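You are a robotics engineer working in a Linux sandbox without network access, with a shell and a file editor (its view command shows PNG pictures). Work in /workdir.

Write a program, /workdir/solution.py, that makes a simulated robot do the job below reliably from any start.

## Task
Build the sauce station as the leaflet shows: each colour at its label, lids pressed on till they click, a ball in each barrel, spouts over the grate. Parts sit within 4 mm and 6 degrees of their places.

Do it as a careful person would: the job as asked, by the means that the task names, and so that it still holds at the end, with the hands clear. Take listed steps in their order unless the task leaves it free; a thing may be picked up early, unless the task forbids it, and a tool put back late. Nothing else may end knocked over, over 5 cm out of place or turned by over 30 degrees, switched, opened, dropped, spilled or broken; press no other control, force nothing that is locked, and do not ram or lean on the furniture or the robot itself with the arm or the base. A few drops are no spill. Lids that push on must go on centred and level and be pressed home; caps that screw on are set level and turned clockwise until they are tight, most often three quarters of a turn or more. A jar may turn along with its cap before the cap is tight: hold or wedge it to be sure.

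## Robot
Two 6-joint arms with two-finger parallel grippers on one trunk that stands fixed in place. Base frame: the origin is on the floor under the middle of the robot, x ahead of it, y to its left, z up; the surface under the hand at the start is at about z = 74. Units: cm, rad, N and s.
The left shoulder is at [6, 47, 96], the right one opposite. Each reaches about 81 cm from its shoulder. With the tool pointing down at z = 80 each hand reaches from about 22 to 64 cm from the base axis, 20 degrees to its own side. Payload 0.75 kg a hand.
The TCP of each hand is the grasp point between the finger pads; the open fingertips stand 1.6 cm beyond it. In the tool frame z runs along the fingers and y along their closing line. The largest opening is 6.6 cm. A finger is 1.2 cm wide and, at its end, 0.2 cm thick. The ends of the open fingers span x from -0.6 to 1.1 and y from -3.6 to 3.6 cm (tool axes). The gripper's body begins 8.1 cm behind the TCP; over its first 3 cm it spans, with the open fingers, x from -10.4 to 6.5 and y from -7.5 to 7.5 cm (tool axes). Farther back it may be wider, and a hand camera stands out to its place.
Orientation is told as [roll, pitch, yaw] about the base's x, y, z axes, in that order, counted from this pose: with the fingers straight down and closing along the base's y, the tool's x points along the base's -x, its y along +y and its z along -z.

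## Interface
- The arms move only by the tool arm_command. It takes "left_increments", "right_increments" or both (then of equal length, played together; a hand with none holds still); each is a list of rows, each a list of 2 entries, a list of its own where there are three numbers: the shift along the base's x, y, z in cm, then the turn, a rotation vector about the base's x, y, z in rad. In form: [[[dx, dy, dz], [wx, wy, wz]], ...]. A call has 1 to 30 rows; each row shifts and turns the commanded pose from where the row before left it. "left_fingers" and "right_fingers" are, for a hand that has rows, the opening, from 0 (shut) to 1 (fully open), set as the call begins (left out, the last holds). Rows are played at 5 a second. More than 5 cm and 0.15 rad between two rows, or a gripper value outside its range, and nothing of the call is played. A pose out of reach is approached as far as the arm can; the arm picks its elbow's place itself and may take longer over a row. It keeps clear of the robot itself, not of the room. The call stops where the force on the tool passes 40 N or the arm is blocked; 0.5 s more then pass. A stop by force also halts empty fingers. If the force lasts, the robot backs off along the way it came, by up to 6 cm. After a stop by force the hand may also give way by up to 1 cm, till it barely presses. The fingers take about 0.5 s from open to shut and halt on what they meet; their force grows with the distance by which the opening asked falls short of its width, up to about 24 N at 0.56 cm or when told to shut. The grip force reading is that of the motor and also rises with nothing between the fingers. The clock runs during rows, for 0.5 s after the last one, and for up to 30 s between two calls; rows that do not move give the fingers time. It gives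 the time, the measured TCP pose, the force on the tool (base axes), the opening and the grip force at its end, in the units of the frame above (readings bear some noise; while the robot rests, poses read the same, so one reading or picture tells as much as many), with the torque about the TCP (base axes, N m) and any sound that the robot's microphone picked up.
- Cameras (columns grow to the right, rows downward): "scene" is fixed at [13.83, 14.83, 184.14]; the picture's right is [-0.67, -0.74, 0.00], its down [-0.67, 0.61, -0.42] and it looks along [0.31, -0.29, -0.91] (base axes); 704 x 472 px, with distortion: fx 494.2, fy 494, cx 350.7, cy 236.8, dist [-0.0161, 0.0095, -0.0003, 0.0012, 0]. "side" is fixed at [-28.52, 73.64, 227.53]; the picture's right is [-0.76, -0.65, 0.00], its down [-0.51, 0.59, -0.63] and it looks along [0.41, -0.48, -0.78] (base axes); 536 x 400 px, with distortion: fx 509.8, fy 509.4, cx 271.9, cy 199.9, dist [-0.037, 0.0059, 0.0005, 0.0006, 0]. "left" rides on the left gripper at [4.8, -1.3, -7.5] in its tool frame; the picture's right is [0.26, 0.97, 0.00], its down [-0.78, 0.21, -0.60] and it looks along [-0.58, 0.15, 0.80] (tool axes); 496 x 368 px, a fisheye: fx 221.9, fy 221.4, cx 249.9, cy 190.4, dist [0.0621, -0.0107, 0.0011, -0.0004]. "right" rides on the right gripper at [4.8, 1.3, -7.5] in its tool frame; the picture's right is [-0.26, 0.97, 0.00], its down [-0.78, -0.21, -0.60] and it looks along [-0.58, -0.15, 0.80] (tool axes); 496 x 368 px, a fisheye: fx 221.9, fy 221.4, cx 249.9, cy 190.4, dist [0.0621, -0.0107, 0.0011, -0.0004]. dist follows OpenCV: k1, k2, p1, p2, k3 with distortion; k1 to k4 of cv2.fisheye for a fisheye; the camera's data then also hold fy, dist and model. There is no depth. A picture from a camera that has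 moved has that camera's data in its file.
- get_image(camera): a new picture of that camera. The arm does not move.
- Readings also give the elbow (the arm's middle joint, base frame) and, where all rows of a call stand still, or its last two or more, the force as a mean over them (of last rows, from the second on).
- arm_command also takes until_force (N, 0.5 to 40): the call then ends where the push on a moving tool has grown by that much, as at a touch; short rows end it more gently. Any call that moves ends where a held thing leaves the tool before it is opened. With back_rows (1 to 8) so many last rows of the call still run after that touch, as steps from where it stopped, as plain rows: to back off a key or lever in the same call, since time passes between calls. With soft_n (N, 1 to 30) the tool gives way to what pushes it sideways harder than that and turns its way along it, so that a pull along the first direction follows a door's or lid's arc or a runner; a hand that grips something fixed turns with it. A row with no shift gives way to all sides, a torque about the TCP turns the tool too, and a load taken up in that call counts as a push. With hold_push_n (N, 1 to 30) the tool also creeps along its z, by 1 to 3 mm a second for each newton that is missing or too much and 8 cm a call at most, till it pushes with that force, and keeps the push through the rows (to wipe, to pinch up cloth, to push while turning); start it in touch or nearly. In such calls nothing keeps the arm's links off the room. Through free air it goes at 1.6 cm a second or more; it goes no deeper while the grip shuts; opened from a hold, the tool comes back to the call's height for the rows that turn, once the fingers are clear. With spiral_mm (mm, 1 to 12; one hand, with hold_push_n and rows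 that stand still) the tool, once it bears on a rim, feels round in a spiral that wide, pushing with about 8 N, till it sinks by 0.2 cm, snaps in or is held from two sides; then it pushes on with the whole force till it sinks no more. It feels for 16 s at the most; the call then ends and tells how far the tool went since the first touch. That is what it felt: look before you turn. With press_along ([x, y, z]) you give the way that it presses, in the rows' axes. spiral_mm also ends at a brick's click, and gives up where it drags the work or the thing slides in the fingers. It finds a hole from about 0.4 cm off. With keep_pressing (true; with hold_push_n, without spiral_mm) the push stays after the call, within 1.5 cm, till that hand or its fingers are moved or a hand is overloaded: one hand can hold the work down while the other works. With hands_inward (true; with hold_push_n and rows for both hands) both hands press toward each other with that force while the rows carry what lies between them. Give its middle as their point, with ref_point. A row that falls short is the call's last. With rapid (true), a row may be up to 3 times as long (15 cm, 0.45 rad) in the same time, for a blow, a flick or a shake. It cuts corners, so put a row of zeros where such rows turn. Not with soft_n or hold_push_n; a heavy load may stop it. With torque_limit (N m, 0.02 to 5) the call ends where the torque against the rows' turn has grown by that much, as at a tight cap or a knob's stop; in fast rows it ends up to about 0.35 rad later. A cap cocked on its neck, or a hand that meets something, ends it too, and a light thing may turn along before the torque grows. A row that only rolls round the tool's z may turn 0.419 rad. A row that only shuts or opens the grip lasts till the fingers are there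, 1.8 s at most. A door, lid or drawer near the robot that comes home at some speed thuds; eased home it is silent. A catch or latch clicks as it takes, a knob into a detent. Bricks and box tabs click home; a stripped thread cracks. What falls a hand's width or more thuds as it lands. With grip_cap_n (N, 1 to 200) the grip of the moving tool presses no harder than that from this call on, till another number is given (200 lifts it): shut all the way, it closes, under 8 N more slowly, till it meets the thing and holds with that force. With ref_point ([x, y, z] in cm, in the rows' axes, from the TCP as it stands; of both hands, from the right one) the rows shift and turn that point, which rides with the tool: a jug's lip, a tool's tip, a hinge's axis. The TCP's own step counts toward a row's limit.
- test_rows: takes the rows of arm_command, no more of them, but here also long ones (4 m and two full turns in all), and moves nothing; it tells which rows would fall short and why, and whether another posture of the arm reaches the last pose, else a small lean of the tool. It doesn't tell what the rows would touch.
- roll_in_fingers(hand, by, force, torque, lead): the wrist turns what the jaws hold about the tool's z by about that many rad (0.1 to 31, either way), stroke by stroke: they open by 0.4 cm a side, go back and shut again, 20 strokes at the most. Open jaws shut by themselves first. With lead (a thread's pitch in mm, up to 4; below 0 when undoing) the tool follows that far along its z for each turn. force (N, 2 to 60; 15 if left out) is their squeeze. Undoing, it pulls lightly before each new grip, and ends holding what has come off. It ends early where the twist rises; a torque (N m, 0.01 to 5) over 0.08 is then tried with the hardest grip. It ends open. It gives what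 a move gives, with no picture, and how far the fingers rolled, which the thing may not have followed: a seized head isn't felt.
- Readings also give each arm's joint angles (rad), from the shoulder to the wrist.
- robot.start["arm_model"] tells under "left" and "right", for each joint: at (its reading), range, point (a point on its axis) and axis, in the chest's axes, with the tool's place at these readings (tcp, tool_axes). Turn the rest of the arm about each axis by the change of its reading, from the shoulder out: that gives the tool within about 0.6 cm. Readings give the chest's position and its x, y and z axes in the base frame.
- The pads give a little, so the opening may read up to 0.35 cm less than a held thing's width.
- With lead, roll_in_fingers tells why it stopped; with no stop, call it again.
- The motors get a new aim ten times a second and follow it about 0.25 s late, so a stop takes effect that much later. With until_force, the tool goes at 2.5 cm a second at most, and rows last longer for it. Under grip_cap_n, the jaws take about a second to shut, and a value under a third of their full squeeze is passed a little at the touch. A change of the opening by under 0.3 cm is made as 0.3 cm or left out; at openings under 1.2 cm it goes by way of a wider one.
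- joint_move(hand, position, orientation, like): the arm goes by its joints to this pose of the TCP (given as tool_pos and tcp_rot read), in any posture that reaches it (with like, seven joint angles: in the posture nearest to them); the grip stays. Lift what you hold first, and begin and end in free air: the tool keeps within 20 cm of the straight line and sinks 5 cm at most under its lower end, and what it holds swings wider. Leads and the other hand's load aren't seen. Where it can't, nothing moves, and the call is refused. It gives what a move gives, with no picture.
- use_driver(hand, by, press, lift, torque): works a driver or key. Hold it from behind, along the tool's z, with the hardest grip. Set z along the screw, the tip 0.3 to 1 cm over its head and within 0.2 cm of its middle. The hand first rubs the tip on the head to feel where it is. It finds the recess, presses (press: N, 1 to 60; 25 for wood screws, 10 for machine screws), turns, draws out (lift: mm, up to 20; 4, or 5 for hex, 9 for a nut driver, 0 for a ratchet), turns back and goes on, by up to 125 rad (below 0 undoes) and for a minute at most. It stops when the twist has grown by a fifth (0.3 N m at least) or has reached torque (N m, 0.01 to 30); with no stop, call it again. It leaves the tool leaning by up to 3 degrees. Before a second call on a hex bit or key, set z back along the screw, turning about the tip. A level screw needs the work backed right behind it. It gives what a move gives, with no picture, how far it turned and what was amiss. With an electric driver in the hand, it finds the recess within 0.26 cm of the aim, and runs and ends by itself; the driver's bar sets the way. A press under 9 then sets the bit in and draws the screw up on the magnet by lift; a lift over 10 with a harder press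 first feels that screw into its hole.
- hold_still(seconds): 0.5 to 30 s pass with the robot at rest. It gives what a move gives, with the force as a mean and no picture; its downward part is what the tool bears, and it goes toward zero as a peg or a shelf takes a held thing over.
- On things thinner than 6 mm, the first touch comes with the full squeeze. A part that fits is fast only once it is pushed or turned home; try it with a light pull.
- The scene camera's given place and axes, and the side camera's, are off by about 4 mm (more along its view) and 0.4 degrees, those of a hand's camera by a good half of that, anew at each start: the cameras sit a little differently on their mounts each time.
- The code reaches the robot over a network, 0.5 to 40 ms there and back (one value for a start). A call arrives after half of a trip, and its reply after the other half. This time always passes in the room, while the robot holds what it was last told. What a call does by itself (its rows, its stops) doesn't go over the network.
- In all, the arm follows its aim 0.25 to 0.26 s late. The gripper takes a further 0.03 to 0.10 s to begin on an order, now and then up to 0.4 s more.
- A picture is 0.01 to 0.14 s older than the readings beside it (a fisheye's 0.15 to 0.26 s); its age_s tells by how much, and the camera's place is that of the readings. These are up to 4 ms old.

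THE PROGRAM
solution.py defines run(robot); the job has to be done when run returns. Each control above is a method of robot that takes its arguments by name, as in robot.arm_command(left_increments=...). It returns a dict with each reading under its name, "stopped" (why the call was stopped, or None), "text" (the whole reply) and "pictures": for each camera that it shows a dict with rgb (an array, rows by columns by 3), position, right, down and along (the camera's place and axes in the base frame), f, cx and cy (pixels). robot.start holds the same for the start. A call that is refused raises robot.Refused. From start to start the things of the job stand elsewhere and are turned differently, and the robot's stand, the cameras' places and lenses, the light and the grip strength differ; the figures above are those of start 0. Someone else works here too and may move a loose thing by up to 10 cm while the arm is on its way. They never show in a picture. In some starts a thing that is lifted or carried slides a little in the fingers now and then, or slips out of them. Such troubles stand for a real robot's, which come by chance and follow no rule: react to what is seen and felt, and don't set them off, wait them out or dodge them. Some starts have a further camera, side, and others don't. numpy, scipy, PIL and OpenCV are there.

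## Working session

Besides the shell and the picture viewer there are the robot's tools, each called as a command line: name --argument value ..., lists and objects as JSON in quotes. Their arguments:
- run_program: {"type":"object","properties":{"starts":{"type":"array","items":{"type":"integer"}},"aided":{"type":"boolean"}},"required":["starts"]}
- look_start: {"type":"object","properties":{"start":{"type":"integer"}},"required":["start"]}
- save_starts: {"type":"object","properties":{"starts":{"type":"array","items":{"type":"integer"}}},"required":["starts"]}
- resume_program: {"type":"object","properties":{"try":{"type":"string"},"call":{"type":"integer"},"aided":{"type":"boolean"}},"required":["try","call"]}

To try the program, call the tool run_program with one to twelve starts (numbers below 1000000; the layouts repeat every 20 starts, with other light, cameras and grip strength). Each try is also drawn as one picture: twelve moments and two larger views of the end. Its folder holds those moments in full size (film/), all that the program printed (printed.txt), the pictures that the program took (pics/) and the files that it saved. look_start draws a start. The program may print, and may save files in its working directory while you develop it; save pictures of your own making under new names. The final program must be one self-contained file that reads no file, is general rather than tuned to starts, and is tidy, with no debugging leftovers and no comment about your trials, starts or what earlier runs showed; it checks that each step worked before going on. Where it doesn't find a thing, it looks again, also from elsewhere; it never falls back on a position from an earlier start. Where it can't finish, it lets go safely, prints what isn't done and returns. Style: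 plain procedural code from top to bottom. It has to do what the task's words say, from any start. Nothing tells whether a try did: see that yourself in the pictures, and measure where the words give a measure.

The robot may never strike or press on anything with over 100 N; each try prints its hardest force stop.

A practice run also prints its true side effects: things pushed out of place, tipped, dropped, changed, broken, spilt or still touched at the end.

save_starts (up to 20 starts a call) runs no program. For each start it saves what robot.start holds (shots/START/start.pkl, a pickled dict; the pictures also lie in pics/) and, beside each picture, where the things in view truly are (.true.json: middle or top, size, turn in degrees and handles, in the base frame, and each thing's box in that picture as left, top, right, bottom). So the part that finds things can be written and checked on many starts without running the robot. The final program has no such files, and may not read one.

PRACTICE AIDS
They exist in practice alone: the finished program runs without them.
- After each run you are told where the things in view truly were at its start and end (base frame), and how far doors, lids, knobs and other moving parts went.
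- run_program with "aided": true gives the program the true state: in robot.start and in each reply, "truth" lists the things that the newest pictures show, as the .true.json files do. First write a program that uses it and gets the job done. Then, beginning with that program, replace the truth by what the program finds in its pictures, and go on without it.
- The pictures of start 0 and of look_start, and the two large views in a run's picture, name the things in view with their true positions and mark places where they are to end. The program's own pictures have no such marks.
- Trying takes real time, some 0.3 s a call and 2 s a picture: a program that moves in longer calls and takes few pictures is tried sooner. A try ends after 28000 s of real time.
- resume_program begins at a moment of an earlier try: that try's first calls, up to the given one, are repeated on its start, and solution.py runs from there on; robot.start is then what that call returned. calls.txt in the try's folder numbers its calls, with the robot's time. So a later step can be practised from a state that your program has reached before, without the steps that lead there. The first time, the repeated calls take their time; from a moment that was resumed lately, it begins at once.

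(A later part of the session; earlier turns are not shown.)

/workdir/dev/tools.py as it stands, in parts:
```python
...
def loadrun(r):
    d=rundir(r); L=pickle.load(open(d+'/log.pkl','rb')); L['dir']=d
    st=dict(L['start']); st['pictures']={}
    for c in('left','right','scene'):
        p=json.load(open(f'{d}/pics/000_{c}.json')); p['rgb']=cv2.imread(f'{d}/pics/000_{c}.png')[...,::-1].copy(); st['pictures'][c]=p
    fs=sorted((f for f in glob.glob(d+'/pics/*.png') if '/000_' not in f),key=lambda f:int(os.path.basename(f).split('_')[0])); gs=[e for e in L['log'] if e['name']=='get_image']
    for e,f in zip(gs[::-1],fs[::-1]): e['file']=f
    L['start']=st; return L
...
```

```bash
cd /workdir && cat src/h_slide.py src/i_job.py; cat dev/harness.py build.py
```

```text
# ---------------------------------------------------------------- sliding the station within reach of both arms

# Places on the table are complex numbers here, and the station's turn is a unit complex number.
HOLES = np.array([(hole - 1) * HOLE_PITCH + 1j * HOLE_Y for hole in range(3)])
OUTLINE = np.array([x + 1j * y for x in np.linspace(-BLOCK_X, BLOCK_X, 5) for y in (APRON_FRONT, BLOCK_BACK)])
BALANCE, FRICTION_RADIUS = 2j, 11.0
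PEG_DEPTH, PEG_PLAY, PEG_REACH = 2.4, 1.5, 66.0


def flat(name):
    frame = where(name)
    return complex(*frame[:2, 3]), np.exp(1j * yaw_of(frame))


def reach_of(hand, places):
    return abs(places - complex(*SHOULDER[hand][:2]))


def dragged(place, turn, peg, shift):
    """Where the station gets to when a point of it is drawn a short way."""
    lever = turn * (peg - BALANCE)
    after = turn * np.exp(1j * (lever.conj() * shift).imag / (FRICTION_RADIUS ** 2 + abs(lever) ** 2))
    return place + (turn - after) * peg + shift, after


def room_round(place, turn):
    """How far the station is from the trays, and from the table's near edge, which runs just before them."""
    points, room, edge = place[:, None] + turn[:, None] * OUTLINE, 99.0, 99.0
    for tray, left, right, near, far in (("jar tray", -JAR_TRAY_X, JAR_TRAY_X, JAR_TRAY_NEAR, JAR_TRAY_FAR),
                                         ("pump tray", PUMP_TRAY_LEFT, PUMP_TRAY_RIGHT, PUMP_TRAY_NEAR, PUMP_TRAY_FAR)):
        origin, axis = flat(tray)
        local = (points - origin) / axis
        room = np.minimum(room, np.max([left - local.real, local.real - right, near - local.imag, local.imag - far], 0).min(1))
        edge = min(edge, (origin + axis * ((left + right) / 2 + 1j * near)).real - 1.5)
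    return room, points.real.min(1) - edge


def awkwardness(place, turn):
    """How badly a place of the station suits the work of both arms."""
    holes = place[:, None] + turn[:, None] * HOLES
    room, edge = room_round(place, turn)
    excess = [reach_of("left", holes).max(1) - 68.5, reach_of("right", holes).max(1) - 65.5,
              0.25 * (abs(np.angle(turn * np.exp(0.75j), deg=True)) - 40), 1.5 * (0.5 - room), -1.5 * edge]
    return sum(np.hypot(np.maximum(part, 0), 1.5) - 1.5 for part in excess)


def plan_strokes():
    """The first of the strokes that best bring the station into reach, as (hole, shift); None if none pays."""
    place, turn = (np.array([part]) for part in flat("station"))
    spent, first, best = np.zeros(1), None, (awkwardness(place, turn)[0], None)
    least_room = min(0.4, room_round(place, turn)[0][0] - 0.2)
    ways = np.exp(2j * np.pi * np.arange(20) / 20)
    for _ in range(6):
        source, hole, way = (part.ravel() for part in np.meshgrid(range(len(place)), range(3), ways))
        place, turn, ends = place[source], turn[source], []
        usable = {hand: reach_of(hand, place + turn * HOLES[hole]) < PEG_REACH for hand in HANDS}
        for length in range(1, 15):
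            place, turn = dragged(place, turn, HOLES[hole], way)
            room, edge = room_round(place, turn)
            for hand in HANDS:
                usable[hand] &= (reach_of(hand, place + turn * HOLES[hole]) < PEG_REACH) & (room > least_room) & (edge > -3.5)
            keep = usable["left"] | usable["right"]
            if length in (2, 3, 5, 7, 10, 14):
                stroke = np.c_[hole, length * way] if first is None else first[source]
                ends.append((place[keep], turn[keep], spent[source][keep] + 0.7 + 0.03 * length, stroke[keep]))
        place, turn, spent, first = (np.concatenate(part) for part in zip(*ends))
        if not len(place):
            break
        cost = spent + awkwardness(place, turn)
        order = np.argsort(cost)
        cells = np.c_[np.round(place[order] / 2), np.round(np.angle(turn[order]) / 0.12)]
        order = order[np.sort(np.unique(np.c_[cells.real, cells.imag], axis=0, return_index=True)[1])[:70]]
        if cost[order[0]] < best[0]:
            best = (cost[order[0]], (int(first[order[0], 0].real), first[order[0], 1]))
        place, turn, spent, first = place[order], turn[order], spent[order], first[order]
    return best[1]


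def peg_pose(hand, point, tilt):
    """The tool pose at which the shut fingers pass through this point of a hole's mouth."""
    turn = tool_turn(bearing(hand, point), tilt)
    return pose(point - turn @ (0.2, 0, FINGERTIP - PEG_DEPTH), turn)


def drag(robot, hole, shift):
    """Puts the shut fingers into a hole of the station and draws it along."""
    def mouth():
        return apply(where("station"), (HOLES[hole].real, HOLES[hole].imag, BLOCK_TOP))
    way = np.array([shift.real, shift.imag, 0]) / abs(shift)
    ends = complex(*mouth()[:2]) + np.array([0, shift])
    hand = min(HANDS, key=lambda hand: reach_of(hand, ends).max())
    stations = np.linspace(0, abs(shift) + PEG_PLAY, 3 + int(abs(shift) / 2))
    tilt = next((tilt for tilt in TILTS[2:] if all(joints_for(hand, peg_pose(hand, mouth() + ahead * way + (0, 0, lift), tilt - 0.1)) is not None
                                                    for ahead in stations[[0, -1]] for lift in (0, 6))), None)
    if tilt is None:
        return
    travel(robot, OTHER[hand], home(OTHER[hand]), FULL_WIDTH)
    travel(robot, hand, raised(hand, joints_for(hand, peg_pose(hand, mouth(), tilt)), 8), FULL_WIDTH)
    if not shows(look(robot, hand), "station"):
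        return
    start = mouth()
    glide(robot, hand, peg_pose(hand, start + (0, 0, 4), tilt), 0.8, 0)
    glide(robot, hand, peg_pose(hand, start, tilt), 0.8)

    # The soft joints need an aim that leads by the pull; what they still fall short by is added up.
    extra = joint_torques(hand, ARMS[hand]["joints"], start, 3 * way) / STIFFNESS
    for ahead in [*stations[1:], stations[-1]]:
        wanted, arm = joints_for(hand, peg_pose(hand, start + ahead * way, tilt)), ARMS[hand]
        if wanted is None:
            break
        aim = wanted + extra - expected_lag(hand, wanted, np.sign(wanted - arm["joints"]))
        done = play(robot, hand, list(np.linspace(arm["aim"], aim, 5)[1:]), rest=1) is not None
        extra += 0.7 * (wanted - arm["joints"]) * (ahead > PEG_PLAY)
        note("drag", ahead, where(hand)[:3, 3] - true_pose(hand, wanted)[:3, 3], extra * STIFFNESS, arm["force"])  #dev
        if not done or abs(extra * STIFFNESS)[:3].max() > 13:
            break
    play(robot, hand, list(np.linspace(ARMS[hand]["aim"], ARMS[hand]["joints"] - expected_lag(hand, ARMS[hand]["joints"], np.zeros(6)), 5)[1:]))
    moved = apply(where(hand), (0.2, 0, FINGERTIP - PEG_DEPTH)) - start - PEG_PLAY * way
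    glide(robot, hand, shifted(where(hand), (0, 0, 1) - 0.9 * way), 0.7, free=False)
    travel(robot, hand, raised(hand, ARMS[hand]["joints"], 9))
    play(robot, hand, [], FULL_WIDTH, rest=3)

    place, turn = flat("station")
    for _ in range(10):
        place, turn = dragged(place, turn, HOLES[hole], complex(*moved[:2]) / 10)
    put("station", "table", flat_pose(place.real, place.imag, 0, np.angle(turn)), spread(0.8, 0, 0, 6))
    note("dragged", hand, hole, np.round(shift, 1), np.degrees(tilt), moved, np.round(place, 1), np.angle(turn, deg=True))  #dev
    return hand


def find_station(robot, hand):
    """Looks at the station from a hand and, where that does not show it, from the scene camera."""
    for _ in range(2):
        view = show(robot, hand, apply(where("station"), [(0, 0, BLOCK_TOP)]), 0.9, 24)
        if view and (shows(view, "station") or search(view, "station", where("station")[:3, 3], 6, 0.45)):
            note("station", match(view, "station"), np.round(flat("station")[0], 1), np.angle(flat("station")[1], deg=True))  #dev
            return True
        search(overview(robot), "station", where("station")[:3, 3], 16, 0.3)
    return False


def bring_station_near(robot):
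    hand = "right"
    for _ in range(14):
        if not find_station(robot, hand):
            return False
        stroke = plan_strokes()
        if stroke is None:
            break
        hand = drag(robot, *stroke) or hand
    note("slid", awkwardness(*(np.array([part]) for part in flat("station")))[0])  #dev
    return True


# ---------------------------------------------------------------- building

STEPS = (("grate", "right"), ("jar", "left"), ("lid", "left"), ("barrel", "right"),
         ("ball", "left"), ("spring", "right"), ("plunger", "right"))
# What a part goes into, the height of that thing's mouth, and how far the part's foot sinks below it.
SEATS = {"grate": ("station", APRON_TOP, APRON_TOP - RECESS_FLOOR), "jar": ("station", BLOCK_TOP, BLOCK_TOP - HOLE_FLOOR),
         "lid": ("jar", JAR_TOP, LID_RIM), "barrel": ("lid", LID_TOP, FLANGE_LOW), "ball": ("barrel", BARREL_TOP, -0.25),
         "spring": ("barrel", BARREL_TOP, BARREL_TOP - FLANGE_HIGH),
         "plunger": ("barrel", BARREL_TOP, BARREL_TOP - FLANGE_HIGH - SPRING_TOP + HEAD_LOW)}
GRATE_ROLL = 0.28
BUILT = {}


def seat(kind, hole):
    """The thing that a part goes into, and the middle of its mouth in that thing's frame."""
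    base, height, _ = SEATS[kind]
    if base != "station":
        return BUILT[base, hole], np.array([0, 0, height])
    return base, np.array([(hole - 1) * HOLE_PITCH, HOLE_Y if kind == "jar" else (RECESS_FRONT + RECESS_BACK) / 2, height])


def over_seat(kind, hole, gap, turn=0.0):
    """A part's pose with its foot so far above the mouth; the grate is rolled away from the block."""
    base, mouth = seat(kind, hole)
    frame = flat_pose(*(apply(where(base), mouth) + (0, 0, gap)), yaw_of(where("station")))
    if kind == "grate":
        frame = frame @ pose((0, -GRATE_Y - 0.1, 0.2), spin(0, GRATE_ROLL)) @ pose((0, GRATE_Y, 0))
    return frame @ flat_pose(0, 0, 0, turn)


def hover_gap(kind):
    return 4.2 if kind == "plunger" else 2.0


def grip(robot, hand, kind):
    """Shuts the fingers; tells whether they hold something as wide as the part."""
    play(robot, hand, [], 0, rest=6)
    note("grip", kind, ARMS[hand]["width"])  #dev
    return -0.6 < ARMS[hand]["width"] - GRIPS[kind][2] < 0.4


def fetch(robot, hand, name, hole):
    """Takes a part from where it stands and lifts it clear."""
    kind = NODES[name]["kind"]
    sink, height = SEATS[kind][2], GRIPS[kind][0]
    hold, cost = plan_grip(hand, name, over_seat(kind, hole, -sink), sink + hover_gap(kind))
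    note("plan", name, cost, np.degrees(np.pi - lean_of(hold)))  #dev
    if not np.isfinite(cost):
        return False
    above = SHAPES[kind]["edges"][:, 2].max() - height + 2.2
    travel(robot, hand, raised(hand, joints_for(hand, where(name) @ hold), above + 3), FULL_WIDTH)
    for lift in (above, None):
        view = look(robot, hand)
        note("before", name, match(view, name))  #dev
        if name in review(view) or not NODES[name]["sure"]:
            return False
        if lift:
            glide(robot, hand, shifted(where(name) @ hold, (0, 0, lift)), width=opening(kind, 1.2))
    goal = where(name) @ hold
    settle(robot, hand, shifted(goal, (0, 0, above)), (0, 0, 0), 0.15, 1)
    glide(robot, hand, goal, 0.9, opening(kind, 0.8))
    settle(robot, hand, goal, (0, 0, 0), 0.1, 3)
    note("at grip", (inverse(goal) @ where(hand))[:3, 3])  #dev
    if not grip(robot, hand, kind):
        glide(robot, hand, shifted(where(hand), (0, 0, above)), width=opening(kind, 0.8))
        return False
    held = inverse(where(hand)) @ where(name)
    put(name, hand, shifted(held, (0, -apply(held, (0, 0, height))[1], 0)), spread(0.15, 0.12, 0, 0), None)
    swing(name, 1.5)
    glide(robot, hand, shifted(where(hand), (0, 0, 4.5)), 0.9)
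    travel(robot, hand, raised(hand, ARMS[hand]["joints"], 3))
    note("lifted", name, match(look(robot, hand), name), ARMS[hand]["width"])  #dev
    return True


def tool_for(name, frame):
    return frame @ inverse(NODES[name]["pose"])


def offset(name, hole):
    """Where a part's foot is from the middle of its mouth."""
    return where(name)[:3, 3] - over_seat(NODES[name]["kind"], hole, 0)[:3, 3]


def press(robot, hand, point, force):
    """Pushes down with about this force, and lets go of the push; gives what was heard."""
    joints = ARMS[hand]["joints"]
    torque = joint_torques(hand, joints, point, (0, 0, -force))
    rest = joints - expected_lag(hand, joints, np.sign(torque))
    text = play(robot, hand, [rest + part * torque / STIFFNESS for part in np.linspace(0.1, 1, 10)], rest=3) or ""
    note("press", force, ARMS[hand]["force"], (forward(hand, ARMS[hand]["joints"])[0] - forward(hand, joints)[0])[:3, 3], text[-200:])  #dev
    play(robot, hand, [rest + part * torque / STIFFNESS for part in (0.6, 0.3, 0)])
    return text


def place(robot, hand, name, hole):
    """Carries a held part to its seat, lines it up under both cameras, lowers it and lets go."""
    kind, watcher = NODES[name]["kind"], OTHER[hand]
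    sink, top = SEATS[kind][2], hover_gap(kind)
    turns = [0.0] if kind == "plunger" else [0.0, np.pi] if kind == "grate" else AROUND
    costs = posture_costs(hand, [tool_for(name, over_seat(kind, hole, -sink, turn)) for turn in turns], opening(kind, 0.4), (0, 2.5, sink + top))
    turn = turns[costs.argmin()]
    postures = [joints_for(hand, tool_for(name, over_seat(kind, hole, gap, turn))) for gap in (0.5, top, -sink)]
    note("place", name, hole, costs.min())  #dev
    mouth = over_seat(kind, hole, 0.5)
    sights = apply(mouth, np.r_[ring(GRIPS[kind][2] / 2, 0, 10)[:, :3], ring(0.8, 1.5, 6)[:, :3]])
    show(robot, watcher, sights, 0.55, 17, None, postures + [raised(hand, postures[2], 6)])
    travel(robot, hand, joints_for(hand, tool_for(name, over_seat(kind, hole, top, turn))))
    loosen(name, spread(0.08, 0.08, 0, 0))
    swing(name, 2)
    for gap in (top, 0.5, 0.5, 0.5, 0.5):
        scores = [match(look(robot, camera), name) for camera in (hand, watcher)]
        miss = offset(name, hole)
        note("align", gap, miss, np.degrees(lean_of(where(name))), scores)  #dev
        if gap < top and np.hypot(*miss[:2]) < 0.08 and miss[2] < 1:
            break
        if np.hypot(*miss[:2]) > 0.5:
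            glide(robot, hand, tool_for(name, over_seat(kind, hole, gap, turn)), 0.8)
        settle(robot, hand, tool_for(name, over_seat(kind, hole, 0.5, turn)), NODES[name]["pose"][:3, 3], 0.07, 3)
    if sink > 2:
        glide(robot, hand, tool_for(name, over_seat(kind, hole, -1.2, turn)), 0.4, free=False)
        note("entered", offset(name, hole), match(look(robot, watcher), name), offset(name, hole))  #dev
    glide(robot, hand, tool_for(name, over_seat(kind, hole, -sink - (kind != "ball") * 0.3, turn)), 0.8 if sink > 2 else 0.3, free=False)
    note("lowered", offset(name, hole) + (0, 0, sink), match(look(robot, watcher), name), offset(name, hole) + (0, 0, sink))  #dev
    if kind == "lid":
        press(robot, hand, where(name)[:3, 3], 28)
        note("pressed", offset(name, hole) + (0, 0, sink), match(look(robot, watcher), name), offset(name, hole) + (0, 0, sink))  #dev
    play(robot, hand, [], opening(kind, 0.4), rest=4)
    base, point = seat(kind, hole)
    put(name, base, inverse(where(base)) @ flat_pose(*apply(where(base), point - (0, 0, sink)), yaw_of(where(name))), spread(0.12, 0.2, 1, 0))
    if kind in ("grate", "spring", "plunger"):
        loosen(name, spread(0, 0, 0, 4))
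    NODES[name]["lost"] = kind == "ball"
    glide(robot, hand, shifted(where(hand), (0, 0, 4)), 1.0)
    travel(robot, hand, raised(hand, ARMS[hand]["joints"], 3), FULL_WIDTH)
    if kind != "ball":
        note("placed", name, [match(look(robot, camera), name) for camera in (hand, watcher)], NODES[name]["pose"][:3, 3] - point + (0, 0, sink), np.degrees(lean_of(where(name))))  #dev
    BUILT[kind, hole] = name
    return True


def survey(robot):
    """Finds the trays, the station and the parts."""
    for hand in HANDS:
        sync(robot, hand, ARMS[hand]["joints"])
        follow(robot, hand, swing_path(ARMS[hand]["joints"], home(hand)), FULL_WIDTH)
    view = prepare(robot.get_image(camera="scene")["pictures"]["scene"], "scene")
    if not find_furniture(view):
        return False
    observe(view)
    lay_out_kit()
    for hand, tray, middle in (("left", "jar tray", (0, 10, 3)), ("right", "pump tray", (3, 3, 5))):
        target = apply(where(tray), [middle])
        for down, aside in ((1.1, 0), (0.8, 0.5 if hand == "left" else -0.5)):
            review(show(robot, hand, target, down, 32, bearing(hand, target[0]) + aside))
    return True


def run(robot):
    begin(robot.start)
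    BUILT.clear()
    survey(robot)
    show(robot, "right", apply(where("station"), [(x, BLOCK_FRONT - 0.2, 5) for x in (-9, 0, 9)]), 0.6, 26, yaw_of(where("station")) + np.pi / 2)
    labels = {int(label[-1]): colour for colour, label in by_colour("label").items()}
    note(labels)  #dev
    for kind, hand in STEPS:
        holes = sorted(range(3), key=lambda hole: -np.linalg.norm(over_seat("jar", hole, 0)[:3, 3] - SHOULDER[hand]))
        for hole in [1] if kind == "grate" else holes:
            for _ in range(3):
                if kind in ("jar", "lid", "plunger"):
                    name = by_colour(kind)[labels[hole]]
                else:
                    name = min((name for name in things() if NODES[name]["kind"] == kind and is_loose(name)),
                               key=lambda name: plan_grip(hand, name, over_seat(kind, hole, 0), 3)[1])
                if fetch(robot, hand, name, hole) and place(robot, hand, name, hole):
                    break
            else:
                print("Not done:", kind)
                return
    for hand in HANDS:
        travel(robot, hand, home(hand), FULL_WIDTH)


# ================================================================ development only
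import pickle as _pickle, time as _time, traceback as _tb, copy as _copy
LOG = []
_T0 = _time.time()
_main = run
_out = []
def _state():
    return _copy.deepcopy(dict(NODES=NODES, ARMS=ARMS, FILTER={"cov": FILTER["cov"].astype(np.float32)}))
def note(*a):
    s = " ".join(np.array2string(np.asarray(x), precision=2, suppress_small=True, max_line_width=200) if isinstance(x, (np.ndarray, np.floating, float)) else str([None if y is None else round(float(y), 2) for y in x]) if isinstance(x, list) else str(x) for x in a)
    _out.append(f"[{_Proxy.calls}] {s}")
class _Proxy:
    calls = 0
    def __init__(self, robot): self._r = robot; self.start = robot.start; self.Refused = robot.Refused
    def __getattr__(self, name):
        f = getattr(self._r, name)
        def g(**kw):
            st = _state() if name == "get_image" else {h: _copy.deepcopy(ARMS[h]) for h in ARMS}
            r = f(**kw); _Proxy.calls += 1
            keep = {k: v for k, v in r.items() if k != "pictures"}
            if name == "get_image": keep["pictures"] = {c: {k: v for k, v in p.items() if k != "rgb"} for c, p in r["pictures"].items()}
            LOG.append(dict(call=_Proxy.calls, name=name, args=kw, reply=keep, state=st))
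            if r.get("stopped"): note("STOPPED", r["stopped"])
            return r
        return g
def run(robot):
    np.set_printoptions(precision=2, suppress=True, linewidth=200)
    try:
        _main(_Proxy(robot))
    except Exception:
        _out.append(_tb.format_exc()); print(_tb.format_exc()[-600:])
    _pickle.dump(dict(log=LOG, start={k: v for k, v in robot.start.items() if k != "pictures"}, end=_state()), open("log.pkl", "wb"))
    open("notes.txt", "w").write("\n".join(_out) + "\n")
    print("calls", _Proxy.calls, "real", round(_time.time() - _T0), "cpu", round(_time.process_time()))
import sys,glob,re
# build.py [final] [extra files...]: joins src/*.py; lines that end in '#dev' are left out of the final file
final='final' in sys.argv; extra=[a for a in sys.argv[1:] if a.endswith('.py')]
t=''.join(open(f).read() for f in sorted(glob.glob('src/*.py')))
if final: t=''.join(l for l in t.splitlines(True) if not l.rstrip().endswith('#dev'))
else:
    open('dev/lib.py','w').write(t+'\ndef note(*a):\n    if VERBOSE[0]: print(*a)\nVERBOSE=[False]\n')
    t+=''.join('\n'+open(f).read() for f in extra)+open('dev/harness.py').read()
if 'lib' not in sys.argv: open('solution.py','w').write(t)
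compile(t,'solution.py','exec')
```

```bash
cd /workdir && cat dev/see.py dev/n.sh dev/calls.py dev/mock.py dev/tools.py tmp/t3.py tmp/t10.py dev/ed.py; ls runs
```

```text
from tools import *
# see.py RUN cols size item...   item = call[:thing[:half cm[:z]]][+]   (+ draws the fitted edges)
def atcall(L,c):
    return [e for e in L['log'] if e['name']=='get_image' and e['call']>=c][0]
def tile(L,item,size):
    over=item.endswith('+'); p=item.rstrip('+').split(':'); e=atcall(L,int(p[0])); setstate(e['state']); v=picture(L,e)
    if over: v['report']=observe(v)
    own=NODES[v['camera']]['parent']; c=np.array([v['cx'],v['cy']]); h=184
    if len(p)>1:
        n=p[1].replace('_',' '); pt=apply(where(n),(0,0,float(p[3])) if len(p)>3 else middle_of(NODES[n]['kind'])); loc=apply(inverse(where(v['camera'])),pt)
        c=project(v,loc); h=v['f']*(float(p[2]) if len(p)>2 else 6)/np.linalg.norm(loc)
    s=size/2/h; M=np.array([[s,0,size/2-s*c[0]],[0,s,size/2-s*c[1]]])
    im=cv2.warpAffine((255*(v['rgb'][...,::-1]/255.)**.75).astype(np.uint8),M,(size,size),flags=cv2.INTER_CUBIC)
    if over:
        for n,ed in visible_edges(v,things()).items():
            px,nr,w,_=edge_rows(v,relative(v,n)[0],*ed[:2]); off,wo=edge_offsets(v,px,nr,.7)
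            for u,o,k in zip(px@M[:,:2].T+M[:,2],off,wo): cv2.circle(im,tuple(np.round(u*16).astype(int).tolist()),16,(0,255,0) if k>.1 and abs(o)<1.1 else (255,0,255),-1,cv2.LINE_AA,4)
    im=(im[::-1,::-1] if own else im).copy(); cv2.putText(im,f"{e['call']} {v['camera'][:1]}",(4,16),0,.55,(0,255,255),1); return im
if __name__=='__main__':
    Ls={}; run_=sys.argv[1]; ims=[]
    for it in sys.argv[4:]:
        if it[0]=='@': run_=it[1:]; continue
        if run_ not in Ls: Ls[run_]=loadrun(run_)
        ims.append(tile(Ls[run_],it,int(sys.argv[3])))
    sheet(ims,int(sys.argv[2]))
#!/bin/bash
# n.sh START from to [regex]: notes between two calls
d=$(ls -d /workdir/runs/*_start$1 | tail -1)
awk -v a=$2 -v b=$3 -F'[][]' '/^\[/{c=$2+0} c>=a&&c<=b' $d/notes.txt | grep -E "${4:-.}" | sed -E 's/([0-9]\.[0-9]{2})[0-9]+/\1/g; s/ +/ /g; s/\[ /[/g' | cut -c1-150 | tr '\n' ';' | sed 's/;\[/ [/g'; echo
from tools import *
L=loadrun(sys.argv[1]); a,b=int(sys.argv[2]),int(sys.argv[3])
for e in L['log']:
    if a<=e['call']<=b:
        r=e['reply']
        if e['name']=='get_image':
            if len(sys.argv)>4: print(e['call'],'pic',[(t['centre'],t['tilt']) for t in r.get('truth',[]) if sys.argv[4] in t['name']])
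            continue
        h='left' if 'left_increments' in e['args'] or e['args'].get('hand')=='left' else 'right'
        rows=np.array(e['args'].get(h+'_increments',[[[0,0,0],[0,0,0]]]))
        print(e['call'],e['name'][:5],h[0],len(rows),'sum',rows.sum(0)[0],'t',r['time'],'pos',r[h+'_tool_pos'],'q',np.delete(r[h+'_joint angles'],2),'F',np.round(r[h+'_force']).astype(int),'w',r[h+'_gripper_width'],r[h+'_finger_force'],(r['stopped'] or '')[:60],r['text'].split('heard')[1][:30] if 'heard' in r['text'] else '')
from tools import *
from scipy.spatial.transform import Rotation as Rot
# kinematic dry run: no pictures, exact motion; records the least clearance of each move
class Mock: pass
STAT={}
def follow_(robot,hand,path,width=None,free=True):
    if width is not None: ARMS[hand]['width']=width
    ARMS[hand]['joints']=path[-1]; ARMS[hand]['aim']=path[-1]; STAT['rows']=STAT.get('rows',0)+len(path); return True
def play_(robot,hand,aims,width=None,rest=2,**o):
    if width is not None: ARMS[hand]['width']=width
    return 'click'
def grip_(robot,hand,kind): ARMS[hand]['width']=GRIPS[kind][2]; return True
def look_(robot,camera,names=None):
    STAT['pics']=STAT.get('pics',0)+1
    for n in things(): NODES[n]['sure']=True
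    return {'report':{}}
def install():
    lib.follow=follow_; lib.play=play_; lib.grip=grip_; lib.look=look_; lib.match=lambda v,n:0.9; lib.review=lambda v:[]
def layout(s,station=None):
    st=pickle.load(open(f'/workdir/shots/{s}/start.pkl','rb')); begin(st); BUILT.clear(); STAT.clear()
    T=sum((json.load(open(f))['things'] for f in sorted(glob.glob(f'/workdir/shots/{s}/pics/000_*.true.json'))),[])
    T=list({(t['name'],tuple(t['centre'])):t for t in T}.values())
    g=lambda n:np.array(sorted([t['centre'] for t in T if n in t['name']],key=lambda c:-c[1]))
    t=[t for t in T if 'station' in t['name']][0]
    put('station','table',flat_pose(*(station[:2] if station else t['centre'][:2]),0,np.radians(station[2] if station else t['yaw'])),spread(.1,0,0,.3),'station')
    b=g('ball'); v=b[-1]-b[0]; put('jar tray','table',flat_pose(*b.mean(0)[:2],0,np.arctan2(v[1],v[0])),spread(.1,0,0,.3),'jar tray')
    b=g('barrel'); v=b[1]-b[0]; put('pump tray','table',flat_pose(*b[1][:2],0,np.arctan2(v[1],v[0])),spread(.1,0,0,.3),'pump tray')
    lay_out_kit()
    for h in HANDS: ARMS[h]['joints']=home(h); ARMS[h]['aim']=home(h); ARMS[h]['width']=6.6
    for k in('jar','lid','plunger','label'):
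        for i,c in enumerate(COLOURS.values()): HUES[f'{k} {i}']=[np.array(c)]
import sys,pickle,json,glob,copy,time,os
sys.path.insert(0,'/workdir/dev')
import numpy as np, cv2
import lib
from lib import *
np.set_printoptions(precision=2,suppress=True,linewidth=220)
def rundir(r):
    return r if os.path.isdir(str(r)) else sorted(glob.glob(f'/workdir/runs/*_start{r}'))[-1]
def loadrun(r):
    d=rundir(r); L=pickle.load(open(d+'/log.pkl','rb')); L['dir']=d
    st=dict(L['start']); st['pictures']={}
    for c in('left','right','scene'):
        p=json.load(open(f'{d}/pics/000_{c}.json')); p['rgb']=cv2.imread(f'{d}/pics/000_{c}.png')[...,::-1].copy(); st['pictures'][c]=p
    fs=sorted((f for f in glob.glob(d+'/pics/*.png') if '/000_' not in f),key=lambda f:int(os.path.basename(f).split('_')[0])); gs=[e for e in L['log'] if e['name']=='get_image']
    for e,f in zip(gs[::-1],fs[::-1]): e['file']=f
    L['start']=st; return L
def picture(L,e):
    c=e['args']['camera']; p=dict(e['reply']['pictures'][c]); p['rgb']=cv2.imread(e['file'])[...,::-1].copy(); return prepare(p,c)
def getstate(): return copy.deepcopy(dict(NODES=NODES,ARMS=ARMS,FILTER=FILTER))
def setstate(s):
    s=copy.deepcopy(s)
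    for k,d in(('NODES',NODES),('ARMS',ARMS),('FILTER',FILTER)): d.clear(); d.update(s[k])
    FILTER['cov']=FILTER['cov'].astype(float)
def draw(view,names=None,s=2,crop=None,text=''):
    im=cv2.resize((255*(view['rgb'][...,::-1]/255.)**.7).astype(np.uint8),None,fx=s,fy=s,interpolation=cv2.INTER_CUBIC)
    own=NODES[view['camera']]['parent']; names=list(names or things())+([own] if own and ARMS[own]['width']>6.54 and not carried(own) else [])
    for n,e in visible_edges(view,names).items():
        px,nr,w,_=edge_rows(view,relative(view,n)[0],*e[:2]); off,wo=edge_offsets(view,px,nr,.7)
        for u,o,k in zip(px,off,wo): cv2.circle(im,tuple(np.round(((u+.5)*s-.5)*16).astype(int)),13,(0,255,0) if k>.1 and abs(o)<1.1 else (255,0,255),-1,cv2.LINE_AA,4)
    if crop is not None:
        c=(project(view,apply(inverse(where(view['camera'])),crop[0]))*s).astype(int); h=crop[1]; im=cv2.copyMakeBorder(im,2000,2000,2000,2000,0)[2000+c[1]-h:2000+c[1]+h,2000+c[0]-h:2000+c[0]+h]
    im=(im[::-1,::-1] if own else im).copy(); cv2.putText(im,text,(4,16),0,.55,(0,255,255),1); return im
def sheet(ims,cols,out='/workdir/tmp/a.png'):
    ims=[cv2.resize(i,ims[0].shape[1::-1]) for i in ims]
    while len(ims)%cols: ims.append(ims[0]*0)
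    cv2.imwrite(out,np.vstack([np.hstack(ims[i:i+cols]) for i in range(0,len(ims),cols)]))
def from_truth(T,sg=0.03):
    g=lambda n:sorted([t for t in T if n in t['name']],key=lambda t:-t['centre'][1])
    t=g('station')[0]; put('station','table',flat_pose(*t['centre'][:2],0,np.radians(t['yaw'])),spread(sg,0,0,.3),'station')
    for kind,n in(('jar tray','ball'),('pump tray','barrel')):
        b=np.array([t['centre'] for t in g(n)]); v=b[2]-b[0]
        if n=='barrel' and np.linalg.norm(b[0]+b[2]-2*b[1])>.5: b[2]=2*b[1]-b[0]; v=b[2]-b[0]
        put(kind,'table',flat_pose(*b.mean(0)[:2],0,np.arctan2(v[1],v[0])),spread(sg,0,0,.3),kind)
    def add(name,kind,tray,c,z,yaw,s): put(name,tray,inverse(where(tray))@flat_pose(c[0],c[1],z,np.radians(yaw)),s,kind)
    for i in range(3):
        add(f'jar {i}','jar','jar tray',g('jar')[i]['centre'],74.4,0,spread(.05,0,0,0))
        add(f'ball {i}','ball','jar tray',g('ball')[i]['centre'],75.22-lib.BALL_R,0,spread(.05,.05,0,0))
        put(f'lid {i}','jar tray',flat_pose((i-1)*8.4,9.5,.4),spread(1,0,0,0),'lid')
        add(f'barrel {i}','barrel','pump tray',g('barrel')[i]['centre'],74.4,0,spread(.08,0,1,0))
        add(f'spring {i}','spring','pump tray',g('spring')[i]['centre'],74.4,g('spring')[i]['yaw'],spread(.05,0,0,1))
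        t=g('plunger')[i]; put(f'plunger {i}','pump tray',flat_pose((i-1)*6.6,13.7,.4),spread(.15,.05,2,3),'plunger')
    put('grate','pump tray',flat_pose(13.9,3,.4,np.pi/2),spread(.6,0,0,2),'grate')
def replay(L,each=None,truth=True):
    begin(L['start']); first=True
    for e in L['log']:
        if e['name']!='get_image':
            old={h:ARMS[h]['joints'] for h in HANDS}; take_readings(e['reply'])
            for h in HANDS:
                d=40*np.linalg.norm(ARMS[h]['joints']-old[h])
                if d>.05: renew_slack(h,d)
        else:
            v=picture(L,e)
            if first and truth: from_truth(e['reply']['truth'])
            first=False; t=time.time(); v['report']=observe(v); v['dt']=time.time()-t
            if each: each(v,e)
def loadold(run,s):
    O=pickle.load(open(f'/workdir/runs/{run}_start{s}/log.pkl','rb')); T=json.load(open(f'/workdir/shots/{s}/pics/000_scene.true.json'))['things']; log=[]
    fs=sorted((f for f in glob.glob(f'/workdir/runs/{run}_start{s}/pics/*.png') if '/000_' not in f),key=lambda f:int(os.path.basename(f).split('_')[0]))
    for i,(tag,c,r,rd) in enumerate(O):
        log+=[dict(name='arm_command',reply=rd),dict(name='get_image',call=int(os.path.basename(fs[i])[:3]),args=dict(camera=c),file=fs[i],reply=dict(truth=T,pictures={c:{k:v for k,v in r['pictures'][c].items() if k!='rgb'}}))]
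    return dict(log=log,start=pickle.load(open(f'/workdir/shots/{s}/start.pkl','rb')))
def setdim(**k):
    for n,v in k.items(): setattr(lib,n,v)
    SHAPES.update(lib.make_shapes())
from mock import *
install(); lib.survey=lambda r:True; b=lib.begin; lib.begin=lambda s:None
def note(*a):
    if a[0]=='plan': print(f'{a[1][:2]}{a[1][-1]} {a[2]:.1f}/{a[3]:.0f}',end=' ')
    if a[0] in('tight route','no viewpoint'): print(*[np.round(x,2) if not isinstance(x,(str,dict)) else x for x in a],end=' | ')
lib.note=note
for a in sys.argv[1:]:
    a=eval(a); layout(*a); print(a)
    m=Mock(); m.start=None; t=time.time(); run(m); print(round(time.time()-t),STAT)
from t9 import *
for s in map(int,sys.argv[1:]):
    layout(s); t=time.time(); seq=[]
    for k in range(12):
        st=plan_strokes()
        if st is None: break
        p,u=flat('station')
        for _ in range(10): p,u=dragged(p,u,HOLES[st[0]],st[1]/10)
        put('station','table',flat_pose(p.real,p.imag,0,np.angle(u)),spread(.1,0,0,.3)); seq.append(f'{st[0]}:{abs(st[1]):.0f}')
    p,u=flat('station'); A=np.array([p]),np.array([u])
    print(s,' '.join(seq),'awk %.1f room %.1f edge %.1f t %.0f'%(awkwardness(*A)[0],*[x[0] for x in room_round(*A)],time.time()-t),end=' | ')
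    costs(s,(round(float(p.real)),round(float(p.imag)),round(float(np.angle(u,deg=True)))))
def sub(f,a,b,n=1):
    f='/workdir/src/'+f+'.py' if '/' not in f else f
    t=open(f).read(); assert a in t,(f,a); assert n==0 or t.count(a)==n,(f,a,t.count(a)); open(f,'w').write(t.replace(a,b))
def swap(f,name,new):
    """replace a whole top-level function"""
    import re
    f='/workdir/src/'+f+'.py'; t=open(f).read(); a=t.index('def '+name+'('); m=re.search(r'\n\n\n(?=\S)',t[a:]); b=a+m.start()+1 if m else len(t)
    open(f,'w').write(t[:a]+new.strip('\n')+'\n'+t[b:] if new else t[:a]+t[b+2:])
002_start0
003_start0
003_start1
004_start0
004_start1
005_start1
006_start1
007_start2
007_start5
008_start23
008_start26
008_start27
008_start29
008_start31
008_start33
008_start36
008_start38
009_start38
009_start58
```

View /workdir/start0/pics/000_scene.png

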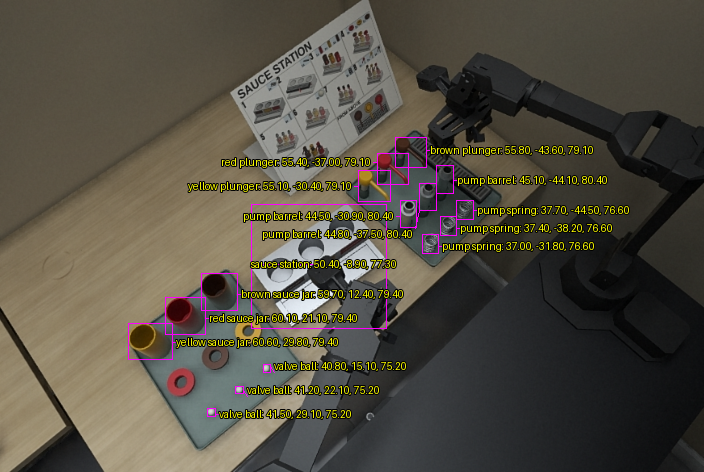

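```bash
cd /workdir && cat > tmp/t1.py <<'E'
from tools import *
for r in (38,58):
    L=loadrun(r)
    print(list(L['log'][5]['reply'].keys()))
    for e in L['log']:
        t=e['reply'].get('text','')
        if 'heard' in t: print(r,e['call'],e['name'],[l for l in t.splitlines() if 'heard' in l], e['reply'].get('heard'))
        if e['reply'].get('stopped'): print(r,e['call'],'STOP',e['reply']['stopped'][:200])
    print(len(L['log']), L['log'][-1]['reply']['time'] if 'time' in L['log'][-1]['reply'] else '', sum(e['name']=='get_image' for e in L['log']))
E
./py tmp/t1.py; cat py; dev/n.sh 38 0 260 | head -c 7000
```

```text
['stopped', 'text', 'taken', 'truth', 'pictures']
38 30 STOP stopped in row 4 (right hand): the held thing left the tool; the commanded pose is now the measured one
38 187 arm_command ['heard: snap'] snap
38 187 STOP stopped in row 12 (left hand): the force on the tool passed its limit at 41 N (the readings are from after the stop); the commanded pose is now the measured one
38 307 STOP stopped in row 12 (right hand): the force on the tool passed its limit at 40 N (the readings are from after the stop); the commanded pose is now the measured one
38 311 arm_command ['heard: thud'] thud
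38 362 STOP stopped in row 7 (right hand): the held thing left the tool; the commanded pose is now the measured one
38 474 arm_command ['heard: thud'] thud
38 475 arm_command ['heard: thud, thud'] thud, thud
38 544 arm_command ['heard: thud'] thud
625  229
['stopped', 'text', 'taken', 'truth', 'pictures']
58 176 arm_command ['heard: snap'] snap
58 206 STOP stopped in row 13 (left hand): the held thing left the tool; the commanded pose is now the measured one
58 237 STOP stopped in row 12 (left hand): the force on the tool passed its limit at 40 N (the readings are from after the stop); the commanded pose is now the measured one
58 290 STOP stopped in row 14 (right hand): the force on the tool passed its limit at 40 N (the readings are from after the stop); the commanded pose is now the measured one
58 369 arm_command ['heard: snap'] snap
58 390 arm_command ['heard: thud'] thud
58 441 arm_command ['heard: thud'] thud
58 474 arm_command ['heard: thud'] thud
58 536 arm_command ['heard: snap'] snap
58 548 STOP stopped in row 6 (right hand): the held thing left the tool; the commanded pose is now the measured one
577  219
#!/bin/bash
PYTHONPATH=/workdir/dev:$PYTHONPATH exec python "$@"
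[6] search jar tray scene camera [1.04 1.04 1.04 1.04] [30.75 21.51 74. ] [6] search pump tray scene camera [0.64 0.64 0.64 0.64] [38.35 -35.3 74. ] [6] search station scene camera [0.73 0.73 0.73 0.73] [45.6 -6.93 74. ] [8] missing lid 0 0.06 [8] missing lid 1 -0.05 [8] search lid 0 left camera [0.76 0.76 0.76 0.76] [38.02 31.8 74.33] [8] search lid 1 left camera [0.76 0.76 0.76 0.76] [36.21 21.73 74.3 ] [17] {0: 'brown', 1: 'yellow', 2: 'red'} [17] plan grate 12.76 5.05 [20] before grate 0.67 [22] before grate 0.66 [27] at grip [-0.08 -0.08 -0.27] [28] grip grate 4.93 [30] STOPPED stopped in row 4 (right hand): the held thing left the tool; the commanded pose is now the measured one [32] lifted grate None 0. [32] place grate 1 2.72 [35] tight route right -0.46 [3.62 1.37] {'left': 0.7} [39] align 2. [0.02 0.05 1.88] 18.47 [None, 0.05] [44] align 0.5 [-0.04 -0.14 0.75] 15.86 [None, -0.02] [49] align 0.5 [0.21 0.07 0.82] 15.92 [None, -0.02] [54] align 0.5 [-0. -0.05 0.54] 16.4 [None, -0.01] [56] lowered [-0.02 -0.02 -0.38] 0.23 [-0.02 -0.02 -0.38] [61] placed grate [0.51, 0.69] [-0.18 -0.11 -0.16] 0.61 [61] plan jar 1 3.29 35. [64] before jar 1 0.52 [66] before jar 1 0.48 [67] at grip [-0.08 0.05 -0.09] [68] grip jar 5.33 [71] lifted jar 1 0.53 5.33 [71] place jar 1 2 1.09 [77] align 2. [-0.41 0.07 1.9 ] 1.49 [0.53, 0.74] [82] align 0.5 [0.13 -0.06 0.79] 0.5 [0.50, 0.70] [85] align 0.5 [0.01 -0.02 0.53] 0.17 [0.48, 0.72] [87] entered [-0.06 0.06 -0.97] 0.77 [-0.05 0.04 -0.96] [89] lowered [0.21 -0.11 0.92] 0.75 [0.22 -0.13 0.91] [94] placed jar 1 [0.44, 0.73] [0.01 0.01 0.82] 0.95 [94] plan jar 0 3.12 25. [97] before jar 0 0.51 [99] before jar 0 0.45 [100] at grip [-0.01 0.02 -0.09] [101] grip jar 5.3 [104] lifted jar 0 0.49 5.3 [104] place jar 0 1 1.21 [110] align 2. [-0.03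 0.12 2.07] 0.14 [0.60, 0.66] [115] align 0.5 [0.07 -0.04 0.67] 0.38 [0.56, 0.58] [117] entered [-0.16 0.08 -1.23] 0.58 [-0.09 0.05 -1.24] [119] lowered [0.21 -0.1 0.73] 0.64 [0.2 -0.11 0.7 ] [124] placed jar 0 [0.51, 0.66] [-0.06 -0.05 0.74] 0.12 [124] plan jar 2 2.88 25. [126] before jar 2 0.5 [128] before jar 2 0.47 [133] at grip [-0.22 0.1 -0.1 ] [134] grip jar 5.3 [137] lifted jar 2 0.52 5.3 [137] place jar 2 0 1.06 [143] align 2. [-0.2 0.12 2.1 ] 0.52 [0.60, 0.62] [147] align 0.5 [0.06 -0.02 0.52] 0.04 [0.54, 0.49] [149] entered [0.06 -0.05 -1.11] 0.66 [0.12 -0.06 -1.08] [151] lowered [0.35 -0.13 0.71] 0.68 [0.28 -0.1 0.78] [156] placed jar 2 [0.56, 0.75] [0.01 -0.05 0.85] 0.24 [156] plan lid 0 6.81 35. [159] before lid 0 0.71 [161] before lid 0 0.68 [166] at grip [0.01 -0.1 -0.08] [167] grip lid 5.55 [170] lifted lid 0 0.66 5.55 [170] place lid 0 2 1.85 [176] align 2. [-0.11 0.16 1.88] 0.45 [0.59, 0.61] [181] align 0.5 [0.07 0.15 0.51] 0.17 [0.62, 0.64] [184] align 0.5 [0.02 -0.02 0.52] 0.03 [0.64, 0.59] [186] lowered [0.07 -0.11 0.13] 0.61 [0.05 -0.1 0.12] [187] STOPPED stopped in row 12 (left hand): the force on the tool passed its limit at 41 N (the readings are from after the stop); the commanded pose [188] press 28 [5.7 -4.6 -1.5] [-1.46 2.78 -4.18]  [190] pressed [0.22 1.49 -2.5 ] None [0.22 1.49 -2.5 ] [195] placed lid 0 [-0.00, 0.10] [-0. 0. 0.] 0. [195] plan lid 2 5.98 25. [198] before lid 2 0.7 [200] before lid 2 0.68 [204] at grip [-0.09 0.08 0.02] [205] grip lid 5.58 [208] lifted lid 2 0.61 5.58 [208] place lid 2 1 1.95 [214] align 2. [-0.18 0.37 2.3 ] 1.07 [0.59, 0.63] [219] align 0.5 [0.08 -0.12 0.63] 0.74 [0.60, 0.62] [224] align 0.5 [-0.01 -0.03 0.38] 0.31 [0.61, 0.60] [226] lowered [0.29 -0.3 0.72] 0.64 [0.27 -0.29 0.75] [227] press 28 [4.9 -6.6 15.7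] [-1.62 2.13 -4.85] nts allow a turn about the tool's z of: [2.79, -3.14];chest position: [-0.04, -0.01, 96.0];chest axes: [[1.0, 0.0, 0.00], [0.0, 1.0, 0.0], [-0.00, 0.0, 1.0]];stops so far: 1, the hardest at 41 N [229] pressed [-1.03 0.77 -3.09] None [-1.02 0.78 -3.09] [234] placed lid 2 [0.13, 0.08] [0. -0. 0.] 0. [234] plan lid 1 6.21 15. [237] before lid 1 0.66 [239] before lid 1 0.65 [240] at grip [-0.06 0.05 -0.08] [241] grip lid 5.49 [244] lifted lid 1 0.64 5.49 [244] place lid 1 0 1.93 [250] align 2. [-0.14 0.14 2.41] 0.7 [0.60, 0.64] [255] align 0.5 [-0.04 -0.1 0.82] 0.31 [0.59, 0.54] [260] align 0.5 [-0.03 -0.14 0.65] 0.28 [0.57, 0.62];
```

```bash
cd /workdir && ./py dev/see.py 38 3 460 22:grate:14 32 61:grate:14 @58 22:grate:14 32 58:grate:14; ./py dev/calls.py 38 24 33; dev/n.sh 58 0 70
```

```text
24 arm_c r 5 sum [-0.59  0.11 -3.69] t 64.8 pos [41.52, -50.78, 77.0] q [-0.07  0.47  2.   -0.09  0.78  0.  ] F [-1  1 11] w 6.6 0.0  
25 arm_c r 3 sum [0.34 0.27 0.07] t 66.0 pos [41.48, -50.78, 77.0] q [-0.07  0.47  1.99 -0.09  0.79 -0.02] F [-10  -2  11] w 6.6 0.0  
26 arm_c r 3 sum [ 0.1   0.   -0.08] t 67.1 pos [41.56, -50.79, 76.99] q [-0.07  0.47  1.99 -0.09  0.79  0.  ] F [-12  -2  14] w 6.6 0.0  
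27 arm_c r 3 sum [-0.01  0.   -0.  ] t 68.3 pos [41.58, -50.76, 76.98] q [-0.07  0.47  1.99 -0.09  0.79  0.  ] F [-9 -2 14] w 6.6 0.1  
28 arm_c r 6 sum [0 0 0] t 70.2 pos [41.67, -50.84, 77.02] q [-0.07  0.47  1.99 -0.09  0.79 -0.01] F [-4 -2 14] w 4.93 32.8  
29 arm_c r 7 sum [ 0.64 -0.27  6.15] t 72.2 pos [41.53, -50.72, 81.12] q [-0.07  0.36  1.98 -0.09  0.9  -0.02] F [ 0  1 -7] w 4.93 33.1  
30 arm_c r 4 sum [-0.17 -0.07  2.89] t 74.0 pos [41.5, -50.8, 84.18] q [-0.07  0.29  1.96 -0.09  0.99 -0.02] F [3 0 0] w 0.0 26.2 stopped in row 4 (right hand): the held thing left the tool; 
31 joint r 1 sum [0 0 0] t 74.7 pos [41.47, -50.8, 84.19] q [-0.07  0.29  1.96 -0.09  0.99 -0.02] F [-2  0 -2] w 0.0 25.6  
33 arm_c l 30 sum [ 10.86 -30.23  -4.89] t 81.7 pos [36.21, -5.51, 88.64] q [ 1.12  0.78  0.99 -0.26  1.09  0.71] F [-6 13  0] w 6.6 0.0  
[6] search jar tray scene camera [0.97 0.97 0.97 0.97] [29.66 20.57 74. ] [6] search pump tray scene camera [0.68 0.68 0.68 0.68] [37.1 -36.96 74. ] [6] search station scene camera [0.73 0.73 0.73 0.73] [44.38 -8.14 74. ] [8] missing lid 0 0.13 [8] missing lid 1 -0.05 [8] search lid 0 left camera [0.9 0.9 0.9 0.9] [37.38 30.86 74.37] [8] search lid 1 left camera [0.81 0.81 0.81 0.81] [35.49 20.87 74.37] [17] {0: 'brown', 1: 'yellow', 2: 'red'} [17] plan grate 11.95 10.05 [20] before grate 0.66 [22] before grate 0.63 [26] at grip [-0.04 -0.12 -0.32] [27] grip grate 4.98 [30] lifted grate 0.61 4.94 [30] place grate 1 2.22 [33] tight route right -0.05 [3.15 1.34] {} [37] align 2. [-0.43 -0.13 1.83] 16.4 [0.59, 0.62] [42] align 0.5 [-0.01 -0.08 0.44] 16. [0.59, 0.58] [44] lowered [0. 0.24 -0. ] 0.46 [0.02 0.22 0.03] [49] placed grate [0.61, 0.62] [0.02 -0.16 0.58] 0.85 [49] plan jar 1 3.25 35. [52] before jar 1 0.48 [54] before jar 1 0.45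 [56] at grip [0.06 0.05 -0.03] [57] grip jar 5.36 [60] lifted jar 1 0.57 5.36 [60] place jar 1 2 0.91 [66] align 2. [-0.18 0.23 1.91] 0.61 [0.62, 0.71];
```

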